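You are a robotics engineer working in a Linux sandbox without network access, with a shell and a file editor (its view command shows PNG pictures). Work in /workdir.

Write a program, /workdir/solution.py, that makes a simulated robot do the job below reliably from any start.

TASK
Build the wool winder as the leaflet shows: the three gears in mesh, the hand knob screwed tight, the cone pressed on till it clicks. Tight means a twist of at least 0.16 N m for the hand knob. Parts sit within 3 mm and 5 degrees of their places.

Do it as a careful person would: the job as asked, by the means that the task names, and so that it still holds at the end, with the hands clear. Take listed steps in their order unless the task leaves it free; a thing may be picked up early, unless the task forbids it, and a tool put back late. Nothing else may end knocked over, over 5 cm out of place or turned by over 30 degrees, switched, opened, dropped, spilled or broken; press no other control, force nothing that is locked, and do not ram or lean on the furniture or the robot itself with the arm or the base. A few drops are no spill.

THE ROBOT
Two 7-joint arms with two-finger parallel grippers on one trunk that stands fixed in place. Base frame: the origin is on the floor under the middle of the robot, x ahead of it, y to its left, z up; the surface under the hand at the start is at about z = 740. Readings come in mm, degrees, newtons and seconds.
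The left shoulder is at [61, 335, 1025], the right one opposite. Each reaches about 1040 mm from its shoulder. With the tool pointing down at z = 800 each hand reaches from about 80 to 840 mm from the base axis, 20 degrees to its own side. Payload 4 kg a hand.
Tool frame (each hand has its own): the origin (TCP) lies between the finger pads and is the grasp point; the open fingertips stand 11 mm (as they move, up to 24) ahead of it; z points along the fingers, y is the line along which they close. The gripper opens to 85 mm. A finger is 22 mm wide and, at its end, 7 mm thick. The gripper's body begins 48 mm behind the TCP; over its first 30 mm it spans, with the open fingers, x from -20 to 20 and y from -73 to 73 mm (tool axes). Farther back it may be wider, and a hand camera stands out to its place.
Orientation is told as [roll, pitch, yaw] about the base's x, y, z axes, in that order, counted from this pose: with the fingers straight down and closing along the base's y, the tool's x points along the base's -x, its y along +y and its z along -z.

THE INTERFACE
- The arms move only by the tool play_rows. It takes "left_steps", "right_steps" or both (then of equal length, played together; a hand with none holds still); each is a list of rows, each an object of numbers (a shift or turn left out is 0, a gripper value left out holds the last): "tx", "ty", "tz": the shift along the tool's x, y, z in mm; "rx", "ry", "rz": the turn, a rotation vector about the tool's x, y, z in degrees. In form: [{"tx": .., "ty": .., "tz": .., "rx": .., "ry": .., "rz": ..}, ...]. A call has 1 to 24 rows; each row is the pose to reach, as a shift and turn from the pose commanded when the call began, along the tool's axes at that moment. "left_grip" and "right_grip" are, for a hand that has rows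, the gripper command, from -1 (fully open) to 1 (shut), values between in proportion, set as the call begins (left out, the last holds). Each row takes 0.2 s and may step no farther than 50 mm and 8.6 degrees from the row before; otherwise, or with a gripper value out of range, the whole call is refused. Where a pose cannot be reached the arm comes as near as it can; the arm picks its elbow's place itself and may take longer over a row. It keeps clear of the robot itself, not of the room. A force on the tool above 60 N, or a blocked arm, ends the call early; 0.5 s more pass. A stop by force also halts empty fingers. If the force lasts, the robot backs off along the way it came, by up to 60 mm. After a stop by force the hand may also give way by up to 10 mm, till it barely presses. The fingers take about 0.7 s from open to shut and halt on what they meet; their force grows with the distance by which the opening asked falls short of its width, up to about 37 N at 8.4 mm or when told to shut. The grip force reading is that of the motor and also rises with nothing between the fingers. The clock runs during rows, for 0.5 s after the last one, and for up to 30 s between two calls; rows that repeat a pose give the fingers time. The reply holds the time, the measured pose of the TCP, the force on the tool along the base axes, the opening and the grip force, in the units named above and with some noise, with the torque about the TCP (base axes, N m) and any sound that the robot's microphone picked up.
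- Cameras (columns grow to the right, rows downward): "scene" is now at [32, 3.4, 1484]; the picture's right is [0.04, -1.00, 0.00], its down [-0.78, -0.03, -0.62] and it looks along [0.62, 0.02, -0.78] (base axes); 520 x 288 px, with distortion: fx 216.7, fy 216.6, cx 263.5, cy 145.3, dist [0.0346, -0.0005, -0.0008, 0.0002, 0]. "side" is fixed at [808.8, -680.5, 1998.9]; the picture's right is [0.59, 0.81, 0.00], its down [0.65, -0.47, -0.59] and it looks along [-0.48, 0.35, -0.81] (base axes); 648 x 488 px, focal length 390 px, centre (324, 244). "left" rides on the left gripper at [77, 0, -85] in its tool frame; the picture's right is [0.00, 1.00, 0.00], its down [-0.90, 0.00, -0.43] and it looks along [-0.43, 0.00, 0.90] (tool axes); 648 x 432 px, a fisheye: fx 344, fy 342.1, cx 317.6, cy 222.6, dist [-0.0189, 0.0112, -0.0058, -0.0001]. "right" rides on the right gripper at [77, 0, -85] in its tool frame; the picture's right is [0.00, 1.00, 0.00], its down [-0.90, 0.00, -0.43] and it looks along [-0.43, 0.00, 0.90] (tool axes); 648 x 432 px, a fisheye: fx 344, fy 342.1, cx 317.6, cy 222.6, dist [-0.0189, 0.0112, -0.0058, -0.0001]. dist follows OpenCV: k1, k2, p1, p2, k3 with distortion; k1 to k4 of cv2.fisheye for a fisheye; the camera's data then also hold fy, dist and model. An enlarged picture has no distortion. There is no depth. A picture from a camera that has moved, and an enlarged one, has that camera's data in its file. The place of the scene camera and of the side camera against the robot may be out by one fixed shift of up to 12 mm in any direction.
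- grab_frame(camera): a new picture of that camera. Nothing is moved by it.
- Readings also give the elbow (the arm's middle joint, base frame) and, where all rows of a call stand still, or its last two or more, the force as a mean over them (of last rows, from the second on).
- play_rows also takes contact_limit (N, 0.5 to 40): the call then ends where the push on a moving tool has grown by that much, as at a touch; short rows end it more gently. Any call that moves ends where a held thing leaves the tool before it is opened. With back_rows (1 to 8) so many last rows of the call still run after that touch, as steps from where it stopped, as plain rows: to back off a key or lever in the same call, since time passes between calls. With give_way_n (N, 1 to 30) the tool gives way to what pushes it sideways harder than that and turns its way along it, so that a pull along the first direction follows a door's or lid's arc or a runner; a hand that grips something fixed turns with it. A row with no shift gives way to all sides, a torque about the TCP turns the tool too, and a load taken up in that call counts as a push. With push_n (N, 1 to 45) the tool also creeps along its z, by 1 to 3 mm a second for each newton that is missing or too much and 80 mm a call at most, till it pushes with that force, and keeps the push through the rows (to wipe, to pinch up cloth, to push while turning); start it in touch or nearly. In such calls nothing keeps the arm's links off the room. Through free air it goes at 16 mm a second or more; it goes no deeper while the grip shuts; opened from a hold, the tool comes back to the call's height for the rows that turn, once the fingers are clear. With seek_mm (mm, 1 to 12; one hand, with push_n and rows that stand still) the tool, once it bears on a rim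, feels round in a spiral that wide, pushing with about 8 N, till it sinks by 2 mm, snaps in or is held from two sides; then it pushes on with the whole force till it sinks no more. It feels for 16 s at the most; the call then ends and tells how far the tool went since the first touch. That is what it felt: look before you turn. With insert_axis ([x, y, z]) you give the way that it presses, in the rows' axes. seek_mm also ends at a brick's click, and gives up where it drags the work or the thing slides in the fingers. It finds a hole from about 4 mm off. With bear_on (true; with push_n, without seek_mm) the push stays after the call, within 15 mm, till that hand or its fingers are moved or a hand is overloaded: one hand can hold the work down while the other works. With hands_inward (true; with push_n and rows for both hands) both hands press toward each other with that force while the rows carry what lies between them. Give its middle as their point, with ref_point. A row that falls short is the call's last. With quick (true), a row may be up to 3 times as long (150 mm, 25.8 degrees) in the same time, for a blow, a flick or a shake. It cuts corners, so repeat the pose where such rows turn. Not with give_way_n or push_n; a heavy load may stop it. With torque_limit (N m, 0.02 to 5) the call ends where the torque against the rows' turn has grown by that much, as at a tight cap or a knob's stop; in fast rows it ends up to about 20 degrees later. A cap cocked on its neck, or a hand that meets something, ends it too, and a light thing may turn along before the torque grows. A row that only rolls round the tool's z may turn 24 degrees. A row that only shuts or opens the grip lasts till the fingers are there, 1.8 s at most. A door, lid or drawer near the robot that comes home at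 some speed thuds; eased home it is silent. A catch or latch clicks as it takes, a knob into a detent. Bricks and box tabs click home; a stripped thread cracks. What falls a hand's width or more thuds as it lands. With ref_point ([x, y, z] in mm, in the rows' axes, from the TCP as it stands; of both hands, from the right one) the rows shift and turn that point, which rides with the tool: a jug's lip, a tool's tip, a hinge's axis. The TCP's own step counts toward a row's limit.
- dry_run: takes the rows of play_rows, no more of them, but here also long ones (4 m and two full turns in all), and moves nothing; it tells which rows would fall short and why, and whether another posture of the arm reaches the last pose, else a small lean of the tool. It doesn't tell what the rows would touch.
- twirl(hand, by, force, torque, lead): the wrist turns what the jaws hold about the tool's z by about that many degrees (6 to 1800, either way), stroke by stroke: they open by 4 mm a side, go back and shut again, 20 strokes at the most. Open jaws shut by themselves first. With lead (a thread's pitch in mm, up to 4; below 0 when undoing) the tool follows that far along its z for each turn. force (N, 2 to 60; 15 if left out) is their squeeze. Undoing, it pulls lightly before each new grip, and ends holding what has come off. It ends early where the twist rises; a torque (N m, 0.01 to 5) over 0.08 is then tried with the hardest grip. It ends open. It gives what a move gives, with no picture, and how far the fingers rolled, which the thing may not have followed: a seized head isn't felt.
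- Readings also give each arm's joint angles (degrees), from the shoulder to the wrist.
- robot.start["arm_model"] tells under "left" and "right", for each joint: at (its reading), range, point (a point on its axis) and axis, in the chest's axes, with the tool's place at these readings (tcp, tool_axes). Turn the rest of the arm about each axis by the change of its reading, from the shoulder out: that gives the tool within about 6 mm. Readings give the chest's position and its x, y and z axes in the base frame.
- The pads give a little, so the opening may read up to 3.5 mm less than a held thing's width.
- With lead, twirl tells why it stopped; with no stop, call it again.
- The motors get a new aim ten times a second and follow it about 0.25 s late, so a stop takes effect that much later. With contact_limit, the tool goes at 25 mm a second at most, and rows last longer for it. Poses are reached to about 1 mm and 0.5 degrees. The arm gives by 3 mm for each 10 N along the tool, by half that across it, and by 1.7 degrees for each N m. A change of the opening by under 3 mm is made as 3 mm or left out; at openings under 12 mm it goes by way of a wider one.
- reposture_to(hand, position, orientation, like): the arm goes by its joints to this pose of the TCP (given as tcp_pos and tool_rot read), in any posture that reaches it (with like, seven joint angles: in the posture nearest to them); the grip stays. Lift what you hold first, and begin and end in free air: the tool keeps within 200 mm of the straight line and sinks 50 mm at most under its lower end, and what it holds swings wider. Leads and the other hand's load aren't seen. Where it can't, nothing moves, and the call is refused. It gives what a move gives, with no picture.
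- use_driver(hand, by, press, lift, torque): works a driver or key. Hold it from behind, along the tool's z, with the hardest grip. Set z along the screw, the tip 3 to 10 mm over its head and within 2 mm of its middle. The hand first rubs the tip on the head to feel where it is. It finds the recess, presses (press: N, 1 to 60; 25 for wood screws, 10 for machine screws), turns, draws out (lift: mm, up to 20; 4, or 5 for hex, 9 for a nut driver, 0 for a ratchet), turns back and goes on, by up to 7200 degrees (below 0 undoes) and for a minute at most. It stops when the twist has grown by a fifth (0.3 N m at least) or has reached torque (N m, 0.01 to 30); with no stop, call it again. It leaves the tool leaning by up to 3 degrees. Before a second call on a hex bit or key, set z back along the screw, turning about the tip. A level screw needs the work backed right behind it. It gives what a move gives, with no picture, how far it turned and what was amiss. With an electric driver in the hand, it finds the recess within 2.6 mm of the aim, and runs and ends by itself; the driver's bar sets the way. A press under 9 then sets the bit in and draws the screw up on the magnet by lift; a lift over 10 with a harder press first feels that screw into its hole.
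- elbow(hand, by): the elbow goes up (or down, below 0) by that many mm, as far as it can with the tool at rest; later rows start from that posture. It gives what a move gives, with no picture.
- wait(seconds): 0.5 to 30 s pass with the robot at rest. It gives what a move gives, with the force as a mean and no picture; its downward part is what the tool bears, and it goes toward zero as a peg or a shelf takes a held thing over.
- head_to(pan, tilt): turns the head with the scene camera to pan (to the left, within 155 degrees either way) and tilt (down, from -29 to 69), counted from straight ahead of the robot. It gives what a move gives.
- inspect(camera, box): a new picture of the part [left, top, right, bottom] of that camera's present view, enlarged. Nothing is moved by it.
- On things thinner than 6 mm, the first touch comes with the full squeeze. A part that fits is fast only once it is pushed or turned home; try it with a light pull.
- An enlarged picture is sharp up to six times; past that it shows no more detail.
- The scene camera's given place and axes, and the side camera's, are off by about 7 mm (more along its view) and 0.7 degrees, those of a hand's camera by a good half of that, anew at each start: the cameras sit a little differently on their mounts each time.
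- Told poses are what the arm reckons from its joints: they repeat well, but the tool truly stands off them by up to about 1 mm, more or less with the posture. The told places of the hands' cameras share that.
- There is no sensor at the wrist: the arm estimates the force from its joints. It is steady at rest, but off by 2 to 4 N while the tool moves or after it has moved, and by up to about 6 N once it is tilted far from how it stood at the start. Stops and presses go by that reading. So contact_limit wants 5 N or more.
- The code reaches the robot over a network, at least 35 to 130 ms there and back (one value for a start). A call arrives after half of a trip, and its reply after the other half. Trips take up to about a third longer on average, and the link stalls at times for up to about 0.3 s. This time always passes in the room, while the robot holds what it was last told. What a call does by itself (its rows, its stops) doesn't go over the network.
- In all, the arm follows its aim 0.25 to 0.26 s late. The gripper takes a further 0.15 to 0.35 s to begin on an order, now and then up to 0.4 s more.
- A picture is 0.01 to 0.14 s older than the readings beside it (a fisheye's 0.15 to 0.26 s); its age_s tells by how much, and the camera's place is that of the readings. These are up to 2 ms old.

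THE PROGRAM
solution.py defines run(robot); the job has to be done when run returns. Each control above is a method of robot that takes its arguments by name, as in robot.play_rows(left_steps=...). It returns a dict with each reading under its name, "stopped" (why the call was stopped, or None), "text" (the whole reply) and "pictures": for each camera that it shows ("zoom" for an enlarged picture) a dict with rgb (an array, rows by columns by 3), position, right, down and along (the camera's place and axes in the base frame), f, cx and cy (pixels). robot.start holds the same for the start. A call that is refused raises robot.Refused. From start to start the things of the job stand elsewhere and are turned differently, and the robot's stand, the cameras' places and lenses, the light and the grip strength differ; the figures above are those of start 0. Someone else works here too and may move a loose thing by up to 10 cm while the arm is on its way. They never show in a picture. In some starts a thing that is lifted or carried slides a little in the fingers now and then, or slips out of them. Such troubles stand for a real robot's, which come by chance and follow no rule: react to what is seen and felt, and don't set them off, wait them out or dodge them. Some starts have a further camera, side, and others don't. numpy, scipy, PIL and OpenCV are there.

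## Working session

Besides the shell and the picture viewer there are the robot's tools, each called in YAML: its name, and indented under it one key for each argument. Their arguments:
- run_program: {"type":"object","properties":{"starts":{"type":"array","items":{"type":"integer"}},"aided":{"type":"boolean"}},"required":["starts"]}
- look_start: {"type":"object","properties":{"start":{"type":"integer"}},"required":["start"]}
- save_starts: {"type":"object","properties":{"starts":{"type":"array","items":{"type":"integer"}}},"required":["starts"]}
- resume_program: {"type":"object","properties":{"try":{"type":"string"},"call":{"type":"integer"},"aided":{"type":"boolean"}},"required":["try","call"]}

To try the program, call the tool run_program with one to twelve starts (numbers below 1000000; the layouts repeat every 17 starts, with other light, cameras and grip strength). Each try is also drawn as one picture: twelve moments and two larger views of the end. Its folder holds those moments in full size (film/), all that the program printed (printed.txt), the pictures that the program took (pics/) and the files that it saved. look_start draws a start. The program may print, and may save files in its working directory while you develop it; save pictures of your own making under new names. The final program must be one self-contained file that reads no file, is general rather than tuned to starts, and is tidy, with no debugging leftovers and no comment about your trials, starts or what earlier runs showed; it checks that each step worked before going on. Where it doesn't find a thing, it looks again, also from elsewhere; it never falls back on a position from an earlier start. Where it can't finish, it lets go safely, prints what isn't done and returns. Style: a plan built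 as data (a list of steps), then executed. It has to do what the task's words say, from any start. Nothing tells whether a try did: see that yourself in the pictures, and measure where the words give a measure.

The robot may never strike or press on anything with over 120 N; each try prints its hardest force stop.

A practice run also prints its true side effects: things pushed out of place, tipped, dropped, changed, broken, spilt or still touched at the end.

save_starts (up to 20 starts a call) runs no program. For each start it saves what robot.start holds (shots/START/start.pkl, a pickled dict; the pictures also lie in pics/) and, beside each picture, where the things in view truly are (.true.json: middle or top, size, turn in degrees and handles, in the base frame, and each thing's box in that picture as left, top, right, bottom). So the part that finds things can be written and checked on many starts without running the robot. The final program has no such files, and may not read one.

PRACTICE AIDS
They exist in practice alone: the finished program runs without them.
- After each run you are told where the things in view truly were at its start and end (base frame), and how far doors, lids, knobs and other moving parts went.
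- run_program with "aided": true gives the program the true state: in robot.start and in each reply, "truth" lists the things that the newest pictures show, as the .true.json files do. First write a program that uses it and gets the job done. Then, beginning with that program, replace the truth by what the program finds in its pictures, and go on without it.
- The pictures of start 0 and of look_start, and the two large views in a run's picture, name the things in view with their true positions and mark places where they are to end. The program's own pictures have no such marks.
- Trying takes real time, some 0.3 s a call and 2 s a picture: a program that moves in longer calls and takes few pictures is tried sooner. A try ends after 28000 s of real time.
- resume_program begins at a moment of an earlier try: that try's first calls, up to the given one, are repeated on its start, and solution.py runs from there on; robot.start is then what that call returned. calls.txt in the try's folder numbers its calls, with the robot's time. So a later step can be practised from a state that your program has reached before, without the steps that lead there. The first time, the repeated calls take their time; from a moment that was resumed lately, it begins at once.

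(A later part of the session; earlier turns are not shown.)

```bash
cd /workdir; cat src/00*.py src/05*.py src/10*.py src/20*.py 2>/dev/null
```

```text
"""Builds the wool winder: finds each part by its edges, takes it, and seats it on the base."""
import copy
import math
from dataclasses import dataclass
from functools import cached_property, lru_cache

import cv2
import numpy as np
from scipy.spatial.transform import Rotation

TABLE = 740.0
BOARD = 8.0
UP = np.array([0.0, 0.0, 1.0])
HANDS = ("left", "right")


class Trouble(Exception):
    """A step did not work out."""


# ---------------------------------------------------------------- geometry

def unit(v):
    v = np.asarray(v, float)
    return v / (np.linalg.norm(v, axis=-1, keepdims=True) + 1e-12)


def turn(vector):
    """Rotation matrix of a rotation vector in degrees."""
    return cv2.Rodrigues(np.radians(np.asarray(vector, float)))[0]


def turn_of(matrix):
    """Rotation vector, in degrees, of a rotation matrix."""
    return Rotation.from_matrix(matrix).as_rotvec(degrees=True)


def heading(degrees):
    return np.array([math.cos(math.radians(degrees)), math.sin(math.radians(degrees)), 0.0])


def bearing(v):
    return math.degrees(math.atan2(v[1], v[0]))


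def angle_between(a, b):
    return math.degrees(math.acos(np.clip(unit(a) @ unit(b), -1, 1)))


def swing(a, b):
    """The shortest rotation that takes direction a to direction b."""
    axis = np.cross(a, b)
    if np.linalg.norm(axis) < 1e-9:
        axis = np.cross(a, [1.0, 0.3, 0.0])
    return turn(unit(axis) * angle_between(a, b))


def wrap(value, period=360.0):
    return (value + period / 2) % period - period / 2


class Pose:
    """A place p and axes R (as columns)."""

    def __init__(self, p=(0, 0, 0), R=None):
        self.p = np.array(p, float)
        self.R = np.eye(3) if R is None else np.array(R, float)

    def __call__(self, points):
        return np.asarray(points, float) @ self.R.T + self.p

    def __mul__(self, other):
        return Pose(self(other.p), self.R @ other.R)

    def inverse(self):
        return Pose(-self.R.T @ self.p, self.R.T)

    def local(self, points):
        return (np.asarray(points, float) - self.p) @ self.R

    def shifted(self, by):
        return Pose(self.p + by, self.R)

    def turned(self, matrix, about=None):
        about = self.p if about is None else about
        return Pose(about + matrix @ (self.p - about), matrix @ self.R)

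    @property
    def axis(self):
        return self.R[:, 2]

    @property
    def tilt(self):
        return angle_between(self.axis, UP)

    @property
    def yaw(self):
        return bearing((swing(self.axis, UP) @ self.R)[:, 0])


# ---------------------------------------------------------------- shapes

def along_lines(starts, ends, spacing):
    """Points and directions along straight lines."""
    points, directions = [], []
    for a, b in zip(np.asarray(starts, float), np.asarray(ends, float)):
        n = max(1, round(np.linalg.norm(b - a) / spacing))
        points.append(a + np.outer((np.arange(n) + 0.5) / n, b - a))
        directions.append(np.tile(unit(b - a), (n, 1)))
    return np.vstack(points), np.vstack(directions)


class Lathe:
    """A turned body. Its profile (r, z) runs from the bottom, outwards, up and inwards again."""

    GRID = 8.0

    def __init__(self, profile, at=(0.0, 0.0)):
        self.profile = np.array(profile, float)
        self.at = np.array([*at, 0.0])
        self.low = self.profile[:, 1].min()
        self.surface_line = along_lines(self.profile[:-1], self.profile[1:], 0.5)[0]
        cells = (self.profile - (0, self.low)) * self.GRID
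        section = np.zeros((int(cells[:, 1].max()) + 3, int(cells[:, 0].max()) + 3), np.uint8)
        cv2.fillPoly(section, [np.round(cells).astype(np.int32)], 1)
        self.section = cv2.erode(section, np.ones((3, 3), np.uint8)).astype(bool)
        self.section[0] = False

    def contains(self, points):
        q = points - self.at
        row = np.clip((q[..., 2] - self.low) * self.GRID + 0.5, 0, self.section.shape[0] - 1)
        column = np.minimum(np.hypot(q[..., 0], q[..., 1]) * self.GRID + 0.5, self.section.shape[1] - 1)
        return self.section[row.astype(int), column.astype(int)]

    def edges(self, eye, spacing, coarse):
        """Rims, and the outline as it is seen from the eye."""
        eye = eye - self.at
        found, last = [], np.array([-9.0, -9.0])
        for corner in self.profile:
            r, z = corner
            if r <= 0 or (coarse and np.linalg.norm(corner - last) < 2.2):
                continue
            last = corner
            a = np.linspace(0, 2 * np.pi, max(10, round(2 * np.pi * r / spacing)), endpoint=False)
            found.append((np.c_[r * np.cos(a), r * np.sin(a), np.full(len(a), z)],
                          np.c_[-np.sin(a), np.cos(a), np.zeros(len(a))]))
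        for (r0, z0), (r1, z1) in zip(self.profile, self.profile[1:]):
            if z1 - z0 < 1.9:
                continue
            cosine = (r0 + (r1 - r0) / (z1 - z0) * (eye[2] - z0)) / (math.hypot(eye[0], eye[1]) + 1e-9)
            if abs(cosine) < 0.97:
                for side in (-1, 1):
                    out = heading(bearing(eye) + side * math.degrees(math.acos(cosine)))
                    found.append(along_lines([out * r0 + UP * z0], [out * r1 + UP * z1], spacing * 0.7))
        return np.vstack([p for p, _ in found]) + self.at, np.vstack([d for _, d in found])

    def surface(self, spacing):
        rims = along_lines(self.profile[:-1], self.profile[1:], spacing)[0]
        rings = []
        for r, z in np.vstack([rims, self.profile]):
            a = np.linspace(0, 2 * np.pi, max(1, round(2 * np.pi * r / spacing)), endpoint=False)
            rings.append(np.c_[r * np.cos(a), r * np.sin(a), np.full(len(a), z)])
        return np.vstack(rings) + self.at


class Teeth:
    """A toothed disc. The flank lists (radius, half width) from root to tip; a tooth lies on x."""

    def __init__(self, count, flank, low, high):
        self.count, self.flank, self.low, self.high = count, np.array(flank, float), low, high
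        self.root, self.radius = self.flank[0, 0], self.flank[-1, 0]
        tooth = np.vstack([self.flank * (1, -1), self.flank[::-1]])
        tooth = np.c_[np.sqrt(tooth[:, 0] ** 2 - tooth[:, 1] ** 2), tooth[:, 1], np.zeros(len(tooth))]
        self.outline = np.vstack([tooth @ turn(UP * 360 * k / count).T for k in range(count)])
        self.samples = {}

    def contains(self, points):
        r = np.hypot(points[..., 0], points[..., 1])
        inside = (points[..., 2] > self.low + 0.1) & (points[..., 2] < self.high - 0.1) & (r < self.radius - 0.1)
        q, r = points[inside], r[inside]
        off = np.abs(wrap(np.arctan2(q[:, 1], q[:, 0]), 2 * np.pi / self.count)) * r
        inside[inside] = (r < self.root - 0.1) | (off < np.interp(r, *self.flank.T) - 0.1)
        return inside

    def edges(self, eye, spacing, coarse):
        if spacing not in self.samples:
            self.samples[spacing] = along_lines(self.outline, np.roll(self.outline, -1, 0), spacing)
        points, directions = self.samples[spacing]
        if coarse:
            flanks = np.abs(np.sum(unit(points) * directions, 1)) > 0.7
            points, directions = points[flanks][::3], directions[flanks][::3]
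        tips = self.outline[np.hypot(*self.outline[:, :2].T) > self.radius - 0.01][::2 if coarse else 1]
        sideways = np.abs(unit(eye)[2]) < 0.85
        posts = along_lines(tips + UP * self.low, tips + UP * self.high, spacing * 3)
        return (np.vstack([points + UP * self.high, points + UP * self.low] + [posts[0]] * int(sideways)),
                np.vstack([directions, directions] + [posts[1]] * int(sideways)))

    def surface(self, spacing):
        return Lathe([(0, self.low), (self.radius, self.low), (self.radius, self.high), (0, self.high)]).surface(spacing)


class Box:
    """A box between two corners; its edges are those of its outline on the table."""

    def __init__(self, least, most):
        self.least, self.most = np.minimum(least, most).astype(float), np.maximum(least, most).astype(float)

    def contains(self, points):
        return ((points > self.least + 0.2) & (points < self.most - 0.2)).all(-1)

    def edges(self, eye, spacing, coarse):
        corners = np.where([(1, 1, 0), (0, 1, 0), (0, 0, 0), (1, 0, 0)], self.most, self.least)
        points, directions = along_lines(corners, np.roll(corners, 1, 0), spacing * 3)
        facing = np.sum(np.cross(UP, directions) * (eye - points), 1) > 0
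        return points + np.outer(~facing, UP * (self.most - self.least)), directions

    def surface(self, spacing):
        ticks = [np.linspace(a, b, math.ceil((b - a) / spacing) + 1) for a, b in zip(self.least, self.most)]
        points = np.stack(np.meshgrid(*ticks), -1).reshape(-1, 3)
        return points[~self.contains(points)]


class Shape:
    """Solids that make up one thing; z runs up along its axis from its foot. Veils only hide edges."""

    def __init__(self, *solids, veils=(), spacing=3.0):
        self.solids, self.veils = solids, tuple(veils)
        self.teeth = next((s.count for s in solids if isinstance(s, Teeth)), 0)
        self.cloud = np.vstack([s.surface(spacing) for s in solids])
        self.height = self.cloud[:, 2].max()
        self.radius = np.hypot(*self.cloud[:, :2].T).max()
        self.middle = UP * (self.height + self.cloud[:, 2].min()) / 2
        self.size = np.linalg.norm(self.cloud - self.middle, axis=1).max()

    @property
    def body(self):
        return next(s for s in self.solids if isinstance(s, Lathe))

    def contains(self, points):
        return np.logical_or.reduce([s.contains(points) for s in self.solids + self.veils])

    def width(self, low, high):
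        """The greatest diameter of its turned middle between two heights."""
        radii, heights = self.body.surface_line.T
        return 2 * radii[(heights >= low) & (heights <= high)].max()

    def hides(self, points, eye):
        """Which points, given in the shape's axes, it hides from the eye."""
        way = unit(eye - points)
        nearest = np.sum((self.middle - points) * way, 1)
        chord = self.size ** 2 - np.sum((points + nearest[:, None] * way - self.middle) ** 2, 1)
        hidden = (chord > 0) & (nearest + np.sqrt(np.abs(chord)) > 0)
        steps = np.maximum(nearest - np.sqrt(np.abs(chord)), 0)[hidden, None]
        steps = steps + np.r_[0.6, 1.5, np.arange(3.0, min(2 * self.size, 120), 3.0)]
        hidden[hidden] = self.contains(points[hidden, None] + steps[..., None] * way[hidden, None]).any(1)
        return hidden

    def edges(self, eye, spacing, coarse=False):
        """Points and directions of the edges that the eye sees, all in the shape's axes."""
        found = [s.edges(eye, spacing, coarse) for s in self.solids]
        points, directions = np.vstack([p for p, _ in found]), np.vstack([d for _, d in found])
        seen = ~self.hides(points, eye) & (np.abs(np.sum(unit(eye - points) * directions, 1)) < 0.93)
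        return points[seen], directions[seen]

class Easel:
    """A board that leans back, along y, on a flat foot."""

    def __init__(self, half_width, half_depth, height, lean):
        self.half_width, self.half_depth, self.height = half_width, half_depth, height
        self.slope = math.tan(math.radians(lean))
        self.middle, self.size = UP * height / 2, math.hypot(half_width, half_depth, height / 2)
        across, up = (a.ravel() for a in np.meshgrid(np.linspace(-1, 1, 85), np.linspace(0, 1, 60)))
        face = self.face(across, up)
        back = face[:, 1].max() * up + half_depth * (1 - up)
        self.cloud = np.vstack([face, np.c_[face[:, 0], back, face[:, 2]]])

    def face(self, across, up):
        """Points of the board; its width runs from -1 to 1 and its height from 0 to 1."""
        across, up = (a.ravel() for a in np.broadcast_arrays(across, up))
        return np.c_[across * self.half_width, up * self.height * self.slope - self.half_depth, up * self.height]

    def hides(self, points, eye):
        normal, corner = np.array([0.0, -1.0, self.slope]), self.face(0.0, 0.0)[0]
        share = (corner - points) @ normal / ((eye - points) @ normal + 1e-9)
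        x, _, z = (points + share[:, None] * (eye - points)).T
        return (share > 0.005) & (share < 1) & (np.abs(x) < self.half_width) & (z > 0) & (z < self.height)

    def edges(self, eye, spacing, coarse=False):
        board = self.face([-1, 1, 1, -1], [0, 0, 1, 1])
        foot = np.array([(-1, -1, 0), (-1, 1, 0), (1, 1, 0), (1, -1, 0)]) * (self.half_width, self.half_depth, 0)
        points, directions = along_lines([*board, *foot[:3]], [*np.roll(board, 1, 0), *foot[1:]], spacing * 5)
        seen = ~self.hides(points, eye)
        return points[seen], directions[seen]



PLATE, SEAT, PEG = 14.0, 16.0, 15.0
CRANK_X, IDLER_X, SPINDLE_X, SOCKET_X = -67.5, 7.5, 43.5, 110.5
WASHER = [(0, PLATE), (11, PLATE), (11, SEAT - 1), (10, SEAT), (5, SEAT)]
SHORT_POST = WASHER + [(5, 36.8), (3.8, 38), (0, 38)]
SHAPES = {
    "base": Shape(
        Box((-129.5, -49.5, 0), (129.5, 49.5, PLATE - 0.6)),
        Lathe(WASHER + [(5, 62.5), (4.2, 63.3), (3.7, 63.3), (4, 76.9), (2.9, 78), (0, 78)], (CRANK_X, 0)),
        Lathe(SHORT_POST, (IDLER_X, 0)),
        Lathe(SHORT_POST, (SPINDLE_X, 0)),
        Lathe([(0, PLATE), (12, PLATE), (12, 29), (11.1, 30), (6.1, 30), (5.4, 29.3), (5.4, 16), (0, 16)], (SOCKET_X, 0))),
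    "crank gear": Shape(
        Teeth(36, [(50.35, 2.65), (54.1, 1.9), (56.65, 0.75)], 0, 12),
        Lathe([(5.3, 12), (12, 12), (12, 41.1), (11, 42), (6, 42), (5.3, 41.4)]),
        Lathe([(0, 12), (4.9, 12), (4.9, 16), (8, 19.5), (8, 37.7), (5, 42), (0, 42)], (-41, 0))),
    "idler gear": Shape(
        Teeth(14, [(17.35, 2.3), (21.1, 1.9), (23.65, 0.75)], 0, 12),
        Lathe([(5.3, 12), (10, 12), (10, 24.1), (9, 25), (6, 25), (5.3, 24.4)])),
    "spindle gear": Shape(
        Teeth(10, [(11.35, 2.2), (15.1, 1.9), (17.65, 0.75)], 0, 12),
        Lathe([(5.3, 12), (10.5, 12), (10.5, 25), (10.5, 27.7), (9.2, 29), (7, 29), (7, 59.7), (5.7, 61), (0, 61)])),
    "thrust ring": Shape(Lathe([(5.3, 0.6), (6, 0), (12.4, 0), (13, 0.6), (13, 4.4), (12.4, 5), (6, 5), (5.3, 4.4)])),
    "hand knob": Shape(Lathe([(4.4, 0), (8.8, 0), (8.8, 5.8), (13.8, 6), (13.9, 15.2), (13, 16), (4.4, 16)])),
    "platter": Shape(Lathe([(7.3, 0), (40, 0), (41, 0.9), (41, 5.1), (40, 6), (16, 6), (16, 19.1), (15, 20), (8, 20), (7.3, 19.4)])),
    "winding cone": Shape(Lathe([(7.3, 0.9), (8.6, 0), (17, 0), (18.2, 1), (13.5, 81), (15, 87), (12, 90), (0, 90)])),
    "yarn guide": Shape(Lathe([(0, 0), (4, 0), (5, 1), (5, 15), (7.5, 15), (7.5, 60), (10.8, 60), (10.8, 65), (6.5, 69), (6.5, 72),
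                               (10.8, 76), (10.8, 81), (9, 83), (0, 83)])),
    "gear board": Shape(Box((-95, -110, 0), (95, 110, BOARD))),
    "parts board": Shape(
        Box((-95, -110, 0), (95, 110, BOARD)),
        Lathe([(0, BOARD), (8.5, BOARD), (8.5, PEG), (4, PEG), (4, 22), (2.8, 23), (0, 23)], (55, 0)),
        Lathe([(0, BOARD), (12.6, BOARD), (12.6, 24), (11.8, 25), (5.5, 25)], (60, 70))),
    "leaflet": Easel(210, 96, 265, lean=30),
}


@dataclass(frozen=True)
class Part:
    """Where a part belongs on the base, and how the fingers take it."""
    post: float         # the place of its axis along the base
    seat: float         # the height of its foot when it is home
    entry: float        # the height of its foot when it meets its post
    tips: tuple         # heights above its foot for the fingertips, in a grip from above
    sides: tuple = ()   # heights above its foot for a grip from the side
    leans: tuple = ()   # tilts at which it may rest, each with the number of directions to try
    rest: float = 0.0   # how far above its seat it stops till it is screwed or pressed home


PARTS = {
    "crank gear": Part(post=CRANK_X, seat=SEAT, entry=78, tips=(19, 26), leans=((8, 6),)),
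    "idler gear": Part(post=IDLER_X, seat=SEAT, entry=38, tips=(14, 17), leans=((18, 8),)),
    "spindle gear": Part(post=SPINDLE_X, seat=SEAT, entry=38, tips=(36, 46), sides=(44, 50), leans=((95, 36),)),
    "thrust ring": Part(post=CRANK_X, seat=SEAT + 42, entry=78, tips=(0.3, 1.6), leans=((20, 8),)),
    "hand knob": Part(post=CRANK_X, seat=SEAT + 48, entry=78, tips=(5, 9.5), leans=((20, 8), (68, 16)), rest=7.5),
    "platter": Part(post=SPINDLE_X, seat=SEAT + 29, entry=SEAT + 61, tips=(8, 12), leans=((11, 8),)),
    "winding cone": Part(post=SPINDLE_X, seat=SEAT + 49, entry=SEAT + 61, tips=(57,), sides=(45, 58, 32), leans=((93, 48),)),
    "yarn guide": Part(post=SOCKET_X, seat=15, entry=30, tips=(59,), sides=(70.5, 44), leans=((90, 60),)),
}
OUTLINES = {"crank gear": Shape(*SHAPES["crank gear"].solids[:2])}
```

```bash
cd /workdir; cat src/30*.py src/35*.py src/38*.py
```

```text
# ---------------------------------------------------------------- pictures

class View:
    """A picture and its camera. The mount is the camera's true pose in its told axes."""

    def __init__(self, picture, mount=None, frame=None):
        self.picture = picture
        self.rgb = picture["rgb"]
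        self.height, self.width = self.rgb.shape[:2]
        self.focal = np.array([picture["f"], picture.get("fy", picture["f"])], float)
        self.centre = np.array([picture["cx"], picture["cy"]], float)
        self.dist = picture.get("dist")
        axes = np.array([picture["right"], picture["down"], picture["along"]], float).T
        self.told = Pose(picture["position"], Rotation.from_matrix(axes).as_matrix())
        if frame:
            self.told = frame.inverse() * self.told
        self.mount = mount
        self.remount()
        self.tone = cv2.GaussianBlur(np.log(self.rgb.astype(np.float32) + 14), (0, 0), 0.9)
        self.blockers = []

    def remount(self):
        self.camera = self.told * self.mount if self.mount else self.told

    def bend(self, r):
        """Distance from the picture's centre, in focal lengths, of a ray whose slope is r."""
        if self.dist is None:
            return r
        k = self.dist
        if self.picture.get("model") == "fisheye":
            a = np.arctan(r)
            return a * (1 + k[0] * a ** 2 + k[1] * a ** 4 + k[2] * a ** 6 + k[3] * a ** 8)
        r = np.minimum(r, 3.0)
        return r * (1 + k[0] * r ** 2 + k[1] * r ** 4)

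    def project(self, points):
        q = self.camera.local(points)
        slope = q[..., :2] / np.maximum(q[..., 2:], 1.0)
        r = np.linalg.norm(slope, axis=-1, keepdims=True) + 1e-9
        return self.centre + self.focal * slope * self.bend(r) / r

    def rays(self, pixels):
        bent = (np.asarray(pixels, float) - self.centre) / self.focal
        r = np.linalg.norm(bent, axis=-1, keepdims=True) + 1e-9
        slopes = np.tan(np.linspace(0, 1.24, 600))
        slope = bent / r * (r if self.dist is None else np.interp(r, self.bend(slopes), slopes))
        return unit(np.concatenate([slope, np.ones_like(r)], -1)) @ self.camera.R.T

    def on_level(self, pixels, z):
        rays = self.rays(pixels)
        return self.camera.p + rays * ((z - self.camera.p[2]) / np.minimum(rays[..., 2:], -0.05))

    def scale(self, point):
        """Pixels to the millimetre at a point."""
        way = unit(point - self.camera.p)
        across = unit(np.cross(way, self.camera.R[:, 1]))
        steps = self.project(point + np.array([across, np.cross(way, across)])) - self.project(point)
        return math.sqrt(abs(np.linalg.det(steps))) + 1e-6

    def shows(self, points, margin=3):
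        u, v = self.project(points).T
        seen = (u > margin) & (v > margin) & (u < self.width - margin) & (v < self.height - margin)
        for shape, pose in self.blockers:
            seen &= ~shape.hides(pose.local(points), pose.local(self.camera.p))
        return seen

    def steps_across(self, pixels, normals, reach):
        """Offsets and strengths of the steps in colour along each normal."""
        offsets = np.arange(-reach - 2, reach + 3, dtype=np.float32)
        line = pixels[:, None] + offsets[:, None] * normals[:, None]
        tangents = (normals[:, ::-1] * (1, -1))[:, None]
        tone = sum(cv2.remap(self.tone, (line + s * tangents).astype(np.float32), None, cv2.INTER_LINEAR,
                             borderMode=cv2.BORDER_REPLICATE) for s in (-1.5, 0, 1.5)) / 3
        slope = np.linalg.norm(tone[:, 2:] - tone[:, :-2], axis=2)
        before, here, after = slope[:, :-2], slope[:, 1:-1], slope[:, 2:]
        floor = 0.02 + 2.5 * np.percentile(slope, 30)
        strength = (here > before) * (here >= after) * here ** 3 / (here ** 3 + floor ** 3)
        shift = (after - before) / (2 * (2 * here - before - after) + 1e-6)
        return offsets[2:-2] + np.clip(shift, -0.5, 0.5), strength


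class Trace:
    """The edges of a shape in one view, with the steps in colour that lie near them."""

    def __init__(self, view, shape, pose, reach):
        self.view, self.scale = view, view.scale(pose(shape.middle))
        spacing = 1.5 if shape.size < 50 and self.scale > 1.6 else 2.5
        points, directions = shape.edges(pose.local(view.camera.p), spacing)
        seen = view.shows(pose(points))
        self.points, directions = points[seen], directions[seen]
        self.usable = len(self.points) >= 12
        if self.usable:
            self.pixels = view.project(pose(self.points))
            tangents = unit(view.project(pose(self.points + 0.05 * directions)) - self.pixels)
            self.normals = tangents[:, ::-1] * (1, -1)
            self.offsets, self.strengths = view.steps_across(self.pixels, self.normals, math.ceil(reach * self.scale) + 2)

    def across(self, world):
        return np.sum((self.view.project(world) - self.pixels) * self.normals, 1)

    def pull(self, pose, blur):
        """For each edge point: where it is, its gradient, how far off the step is, and its weight."""
        world = pose(self.points)
        now = self.across(world)
        gradient = np.stack([self.across(world + 0.05 * e) - now for e in np.eye(3)], 1) / 0.05
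        sigma = max(blur * self.scale, 0.7)
        gaps = self.offsets - now[:, None]
        odds = self.strengths * np.exp(-0.5 * (gaps / sigma) ** 2)
        total = odds.sum(1)
        weight = total / (total + 0.15) / sigma ** 2 * 120 / max(len(world), 120)
        return world, gradient, (odds * gaps).sum(1) / (total + 1e-9), weight

    def match(self, pose):
        """The share of the edges that the picture bears out, less what chance would give."""
        if not self.usable:
            return 0.0
        gaps = self.offsets - self.across(pose(self.points))[:, None]
        near = max(0.22 * self.scale, 0.8)
        hit, *beside = ((self.strengths * np.exp(-0.5 * ((gaps - s) / near) ** 4)).max(1).mean()
                        for s in (0, -3 * near, 3 * near))
        return float(hit - 0.5 * np.mean(beside))


FREE = (20.0, 20.0, 20.0, 20.0, 20.0, 20.0)


def fit(shape, pose, views, slack=FREE, blurs=(1.5, 0.7, 0.3, 0.15), mount=None):
    """Moves a pose till the shape's edges lie on those in the views; gives it and its match.

    The slack tells how far (mm, degrees) it may be off along and about the axes. Each view may
    be off a little by itself, most along its line of sight. A given mount, that of the views'
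    camera, is fitted as well, in place.
    """
    spread = np.r_[slack, [4.0] * 3, [0.5] * 3] if mount else np.r_[slack, [1e-4] * 6]
    firmness = np.diag(np.r_[spread ** -2.0, np.zeros(3 * len(views))])
    for k, view in enumerate(views):
        sight = pose(shape.middle) - view.camera.p
        depth = 0.04 * sight / min(shape.size, 60)
        firmness[12 + 3 * k:15 + 3 * k, 12 + 3 * k:15 + 3 * k] = np.linalg.inv(0.04 * np.eye(3) + np.outer(depth, depth))
    moved = np.zeros(len(firmness))
    drifts = moved[12:].reshape(-1, 3)
    if mount:
        moved[6:12] = np.r_[mount.p, turn_of(mount.R)]
    traces = []
    for blur in blurs:
        traces = [Trace(view, shape, pose.shifted(drift), max(3 * blur, 1.0)) for view, drift in zip(views, drifts)]
        for _ in range(5):
            normal, side = firmness.copy(), -firmness @ moved
            middle = pose(shape.middle)
            for k, trace in enumerate(traces):
                if not trace.usable:
                    continue
                world, gradient, gap, weight = trace.pull(pose.shifted(drifts[k]), blur)
                camera = trace.view.camera
                rows = np.zeros((len(gap), len(moved)))
                rows[:, 0:3] = rows[:, 12 + 3 * k:15 + 3 * k] = gradient
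                rows[:, 3:6] = np.radians(np.cross(world - middle, gradient))
                rows[:, 6:9] = -gradient @ camera.R
                rows[:, 9:12] = -np.radians(np.cross(world - camera.p, gradient) @ camera.R)
                normal += rows.T @ (rows * weight[:, None])
                side += rows.T @ (gap * weight)
            step = np.linalg.solve(normal, side)
            moved += step
            pose = pose.turned(turn(step[3:6]), middle).shifted(step[:3])
            if mount:
                mount.p, mount.R = moved[6:9].copy(), turn(moved[9:12])
                for view in views:
                    view.remount()
    matches = [trace.match(pose.shifted(drift)) for trace, drift in zip(traces, drifts)]
    return pose, float(np.average(matches, weights=[len(trace.points) + 1e-6 for trace in traces]))


def fit_teeth(shape, pose, views, slack=FREE, blurs=(0.7, 0.3, 0.15)):
    """As fit, for a gear whose turn about its axis may be off by any part of a tooth."""
    if not shape.teeth:
        return fit(shape, pose, views, slack, blurs)
    pose, match = fit(shape, pose, views, slack, blurs)
    if match > 0.68:
        return pose, match
    starts = [pose * Pose(R=turn(UP * 90 * k / shape.teeth)) for k in (1, -1, 2)]
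    return max([(pose, match)] + [fit(shape, start, views, slack, blurs[-4:]) for start in starts], key=lambda found: found[1])


# ---------------------------------------------------------------- searching a picture

def stances(name):
    """The ways in which a thing may rest on the table, as axes."""
    shape = SHAPES[name]
    spins = [turn(UP * 120 * k / shape.teeth) for k in range(3)] if shape.teeth else [np.eye(3)]
    leans = [(0, 1), *PARTS[name].leans] + [(180, 1)] * (name != "thrust ring")
    return [turn(UP * 360 * k / count) @ turn((0, lean, 0)) @ spin
            for lean, count in leans for k in range(count) for spin in spins[:3 if lean < 45 else 1]]


def resting(shape, axes, point, floor):
    """The pose with these axes whose middle is over a point and whose lowest point is on a floor."""
    pose = Pose(point - axes @ shape.middle, axes)
    return pose.shifted(UP * (floor - pose(shape.cloud[::5])[:, 2].min()))


class Search:
    """Matches the outlines of things against one view."""

    BINS = 8

    def __init__(self, view, floor):
        self.view, self.floor = view, floor
        middle = view.on_level([view.width / 2, view.height / 2], floor)
        self.shrink = min(1.0, 1.3 / view.scale(middle))
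        tone = cv2.resize(np.log(view.rgb.astype(np.float32) + 14), None, fx=self.shrink, fy=self.shrink,
                          interpolation=cv2.INTER_AREA)
        self.tone = cv2.GaussianBlur(tone, (0, 0), 0.7)
        gx, gy = (cv2.Sobel(self.tone, cv2.CV_32F, *d) / 4 for d in ((1, 0), (0, 1)))
        xx, yy, xy = (gx * gx).sum(2), (gy * gy).sum(2), (gx * gy).sum(2)
        floor = (0.04 + 3 * np.percentile(np.sqrt(xx + yy), 30)) ** 2
        self.edges = []
        for a in np.arange(self.BINS) * np.pi / self.BINS:
            across = (xx - yy) * np.float32(math.cos(2 * a)) + xy * np.float32(2 * math.sin(2 * a))
            edge = np.maximum(across / (xx + yy + 1e-9), 0) ** 2 * (xx + yy) / (xx + yy + floor)
            self.edges.append(cv2.GaussianBlur(edge, (0, 0), 0.8) - 0.6 * cv2.GaussianBlur(edge, (0, 0), 4))

    def to_view(self, cells):
        return (np.asarray(cells) + 0.5) / self.shrink - 0.5

    def to_cells(self, pixels):
        return (pixels + 0.5) * self.shrink - 0.5

    def place(self, shape, axes, cell):
        """The pose of a thing that rests with these axes and has its middle at a cell."""
        height = resting(shape, axes, np.zeros(3), self.floor)(shape.middle)[2]
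        return Pose(self.view.on_level(self.to_view(cell), height) - axes @ shape.middle, axes)

    def slide(self, shape, pose, reach, keep=90):
        """The best score of a pose's outline when slid over the picture, and the slide, in cells."""
        points, directions = shape.edges(pose.local(self.view.camera.p), 2.5 if shape.size < 40 else 4.0, coarse=True)
        chosen = np.unique(np.linspace(0, len(points) - 1, keep).astype(int))
        pixels = self.view.project(pose(points[chosen]))
        tangents = self.view.project(pose(points[chosen] + 0.05 * directions[chosen])) - pixels
        bins = np.round(np.arctan2(tangents[:, 0], -tangents[:, 1]) / np.pi * self.BINS).astype(int) % self.BINS
        total = np.zeros((2 * reach + 1, 2 * reach + 1), np.float32)
        height, width = self.tone.shape[:2]
        for (u, v), k in zip(np.round(self.to_cells(pixels)).astype(int) - reach, bins):
            top, left = max(v, 0), max(u, 0)
            bottom, right = min(v + 2 * reach + 1, height), min(u + 2 * reach + 1, width)
            if top < bottom and left < right:
                total[top - v:bottom - v, left - u:right - u] += self.edges[k][top:bottom, left:right]
        row, column = np.unravel_index(total.argmax(), total.shape)
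        return total[row, column] / len(chosen), np.array([column, row]) - reach

    def around(self, name, point, reach, keep=4):
        """The likeliest poses of a thing whose middle lies within some millimetres of a point."""
        shape = OUTLINES.get(name, SHAPES[name])
        cell = np.round(self.to_cells(self.view.project(point))).astype(int)
        found = []
        for axes in stances(name):
            score, slide = self.slide(shape, self.place(shape, axes, cell), math.ceil(reach * self.shrink * self.view.scale(point)))
            found.append((score, axes, cell + slide))
        kept = []
        for _, axes, middle in sorted(found, key=lambda f: -f[0]):
            if len(kept) < 2 * keep and all(angle_between(axes[:, 2], other.axis) > 14 for _, other in kept):
                score, slide = self.slide(shape, self.place(shape, axes, middle), 4, keep=200)
                kept.append((score, self.place(shape, axes, middle + slide)))
        return [pose for _, pose in sorted(kept, key=lambda f: -f[0])[:keep]]


def turn_to_handle(pose, view):
    """The crank gear's pose, turned by whole teeth so that its red handle lies where the view shows it."""
    gear = SHAPES["crank gear"]
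    handle = gear.solids[2].at + np.outer(np.arange(22, 42, 4), UP)

    def redness(turned):
        tone = cv2.remap(view.tone, view.project(turned(handle)).astype(np.float32)[None], None, cv2.INTER_LINEAR)[0]
        return np.mean(tone[:, 0] + tone[:, 2] - 2 * tone[:, 1])

    turns = [pose * Pose(R=turn(UP * 360 * k / gear.teeth)) for k in range(gear.teeth)]
    reds = np.array([redness(turned) for turned in turns])
    return turns[int(np.argmax(np.roll(reds, 1) + 1.5 * reds + np.roll(reds, -1)))]


def identify(name, view, point, reach, floor):
    """The pose of a part near a point in a view, and its match."""
    shape, best = OUTLINES.get(name, SHAPES[name]), (-math.inf, None, 0.0)
    for start in Search(view, floor).around(name, point, reach):
        pose, match = fit_teeth(shape, start, [view], (5, 5, 5, 12, 12, 12), (2.2, 1.4, 0.7, 0.3, 0.15))
        evidence = (match - 0.25) * len(shape.edges(pose.local(view.camera.p), 2.5)[0]) ** 0.5
        log("  cand", name, pose(shape.middle), pose.tilt, match, evidence)
        if evidence > best[0]:
            best = (evidence, pose, match)
    _, pose, match = best
    return (turn_to_handle(pose, view) if name == "crank gear" else pose), match


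# ---------------------------------------------------------------- surveying the table by colour

# Log red/green, log blue/green and log green, each against the table top's: the mean and the spread.
PAINTS = {
    "table": ((0.0, 0.0, -0.1), (0.022, 0.035, 0.22)),
    "green": ((-0.15, -0.14, -0.6), (0.05, 0.05, 0.22)),
    "wood": ((0.16, -0.27, 0.1), (0.03, 0.05, 0.2)),
    "tan": ((0.29, -0.38, 0.0), (0.04, 0.06, 0.17)),
    "brown": ((0.37, -0.46, -0.38), (0.045, 0.07, 0.16)),
    "brass": ((0.32, -0.8, -0.55), (0.08, 0.18, 0.4)),
    "cream": ((0.09, -0.12, 0.08), (0.03, 0.04, 0.22)),
    "white": ((0.04, -0.03, 0.48), (0.04, 0.05, 0.17)),
    "black": ((0.06, -0.03, -0.98), (0.04, 0.06, 0.22)),
    "blue": ((-0.25, 0.41, -0.38), (0.08, 0.1, 0.3)),
    "red": ((0.8, -0.1, -0.9), (0.2, 0.15, 0.35)),
}
# For each part: its paints, the radius of the patch that they make, and the heights where that may be.
PATCHES = {
    "crank gear": (("tan",), 46, (20,)),
    "idler gear": (("cream", "white"), 18, (22,)),
    "spindle gear": (("brass",), 15, (20,)),
    "thrust ring": (("brass",), 12, (18, 6)),
    "hand knob": (("black",), 13, (18,)),
    "platter": (("brown",), 37, (15,)),
    "winding cone": (("blue",), 20, (24, 55)),
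    "yarn guide": (("white",), 11, (14, 82)),
}


def grid(half_x, half_y, z, step):
    ticks = [np.linspace(-half, half, round(2 * half / step) + 1) for half in (half_x, half_y)]
    return np.stack(np.meshgrid(*ticks, [z]), -1).reshape(-1, 3)


def border(half_x, half_y, z, step):
    corners = np.array([(1, 1, 1), (-1, 1, 1), (-1, -1, 1), (1, -1, 1)]) * (half_x, half_y, z)
    return along_lines(corners, np.roll(corners, 1, 0), step)[0]


def dots(places, z):
    return np.vstack([grid(6, 6, z, 6) + (x, y, 0) for x, y in places])


# For each big thing: paints, points where they are to be seen, and what that counts for.
PATTERNS = {
    "leaflet": [
        (("cream", "wood"), SHAPES["leaflet"].face(np.linspace(-0.94, 0.94, 8)[:, None], np.linspace(0.04, 0.96, 5)), 1.0),
        (("cream", "wood"), grid(195, 60, 4, 65) + (0, 20, 0), 0.3),
        (("cream", "wood"), SHAPES["leaflet"].face([[-1.1], [1.1]], np.linspace(0.04, 0.96, 5)), -0.3),
        (("table",), grid(195, 0, 4, 50) - (0, 112, 0), 0.3)],
    "base": [
        (("green",), grid(122, 42, 14, 21), 1.0),
        (("green",), border(140, 60, 4, 24), -0.7),
        (("brass", "tan", "brown"), dots([(CRANK_X, 0), (IDLER_X, 0), (SPINDLE_X, 0)], 16), 0.15)],
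    "gear board": [
        (("green",), grid(82, 97, 8, 24), 0.7),
        (("wood", "cream", "tan"), border(92, 107, 8, 16), 0.6),
        (("green",), border(104, 119, 4, 24), -0.5)],
    "parts board": [
        (("wood",), grid(88, 103, 8, 24), 1.0),
        (("wood",), border(104, 119, 4, 24), -0.7),
        (("brass", "tan", "brown"), dots([(55, 0), (60, 70)], 18), 0.15)],
}


class Survey:
    """Wide views, and charts of where each paint shows in them."""

    CELL = 4.0
    PLACES = np.stack(np.meshgrid(np.arange(200.0, 1100, CELL), np.arange(-800.0, 800, CELL), [TABLE], indexing="ij"), -1)[:, :, 0]

    def __init__(self, views):
        self.views = views
        self.shares = [self.paints_of(view) for view in views]
        self.layers = {}

    def paints_of(self, view):
        """For each pixel: the share of each paint in it, and last whether it shows the room at all."""
        tone = cv2.GaussianBlur(np.log(view.rgb.astype(np.float32) + 6), (0, 0), 0.7)
        tint = np.stack([tone[..., 0] - tone[..., 1], tone[..., 2] - tone[..., 1], tone[..., 1]], -1)
        clear = np.ones(tint.shape[:2], np.uint8)
        for shape, pose in view.blockers:
            points = pose(shape.cloud)
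            for (u, v), distance in zip(view.project(points), np.linalg.norm(points - view.camera.p, axis=1)):
                cv2.circle(clear, (int(u), int(v)), math.ceil(5 * view.focal[0] / distance), 0, -1)
        pixels = view.project(grid(230, 480, TABLE, 12) + (560, 0, 0)).astype(np.float32)[None]
        samples = cv2.remap(tint, pixels, None, cv2.INTER_NEAREST)[cv2.remap(clear, pixels, None, cv2.INTER_NEAREST) > 0]
        table = np.array([0.0, -0.15, np.median(samples[:, 2]) if len(samples) else 4.8])
        for spread in (2.5, 2.0, 1.5, 1.0, 1.0, 1.0):
            weights = np.exp(-0.5 * np.sum(((samples - table) / (0.04, 0.05, 0.25) / spread) ** 2, 1))
            table = (weights @ samples + table) / (weights.sum() + 1)
        odds = np.stack([(1 + np.sum(((tint - np.float32(table + mean)) / np.float32(spread)) ** 2, -1) / 8) ** -5.5
                         for mean, spread in PAINTS.values()], -1)
        shares = odds / (odds.sum(-1, keepdims=True) + 0.004)
        return np.dstack([shares * clear[..., None], clear]).astype(np.float32)

    def chart(self, paints, height):
        """How much of these paints shows at a height above each place."""
        if height not in self.layers:
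            points, total = self.PLACES + UP * height, 0
            for view, shares in zip(self.views, self.shares):
                seen = cv2.remap(shares, view.project(points).astype(np.float32), None, cv2.INTER_LINEAR)
                ahead = view.camera.local(points)[..., 2] > 0.4 * np.linalg.norm(points - view.camera.p, axis=-1)
                total = total + seen * np.float32(ahead * view.focal[0] / np.linalg.norm(points - view.camera.p, axis=-1))[..., None]
            self.layers[height] = total / (total[..., -1:] + 0.02)
        return sum(self.layers[height][..., list(PAINTS).index(paint)] for paint in paints)

    @cached_property
    def table(self):
        """Which places lie on the table top."""
        bare = cv2.morphologyEx(np.uint8(self.chart(("table",), 0) > 0.5), cv2.MORPH_OPEN, np.ones((9, 9), np.uint8))
        top = np.zeros_like(bare)
        if bare.any():
            cv2.fillConvexPoly(top, cv2.convexHull(cv2.findNonZero(bare)), 1)
        return top

    def sweep(self, name):
        """The pose on the table in which a big thing's pattern fits best, and its score."""
        pad, best = 75, (-math.inf, None)
        terms = []
        for paints, points, weight in PATTERNS[name]:
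            charts = {z: np.pad(self.chart(paints, z) * (weight / len(points)), pad) for z in set(points[:, 2])}
            terms += [(charts[point[2]], point) for point in points]
        rows, columns = self.PLACES.shape[:2]
        stride = 3 if name == "leaflet" else 1
        for yaw in np.arange(0, 360, 4.0):
            axes = turn(UP * yaw)
            cells = np.round(np.array([point for _, point in terms]) @ axes.T / self.CELL).astype(int) + pad
            score = sum(chart[i:i + rows:stride, j:j + columns:stride] for (chart, _), (i, j, _) in zip(terms, cells))
            if score.max() > best[0]:
                best = (float(score.max()), Pose(self.PLACES[::stride, ::stride].reshape(-1, 3)[score.argmax()], axes))
        return best[::-1]

    def spots(self, name, count):
        """The points where a part's colour stands out most, each with its score."""
        paints, radius, heights = PATCHES[name]
        found = []
        for height in heights:
            chart = self.chart(paints, height)
            patch, around = (cv2.GaussianBlur(chart, (0, 0), k * radius / self.CELL) for k in (0.5, 1.3))
            score = (patch - around) * self.table
            peaks = (score == cv2.dilate(score, np.ones((9, 9)))) & (score > 0.03)
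            found += zip(score[peaks], self.PLACES[peaks] + UP * height)
        kept = []
        for score, point in sorted(found, key=lambda f: -f[0]):
            if all(np.linalg.norm((point - other)[:2]) > 25 for _, other in kept):
                kept.append((score, point))
        return kept[:count]
```

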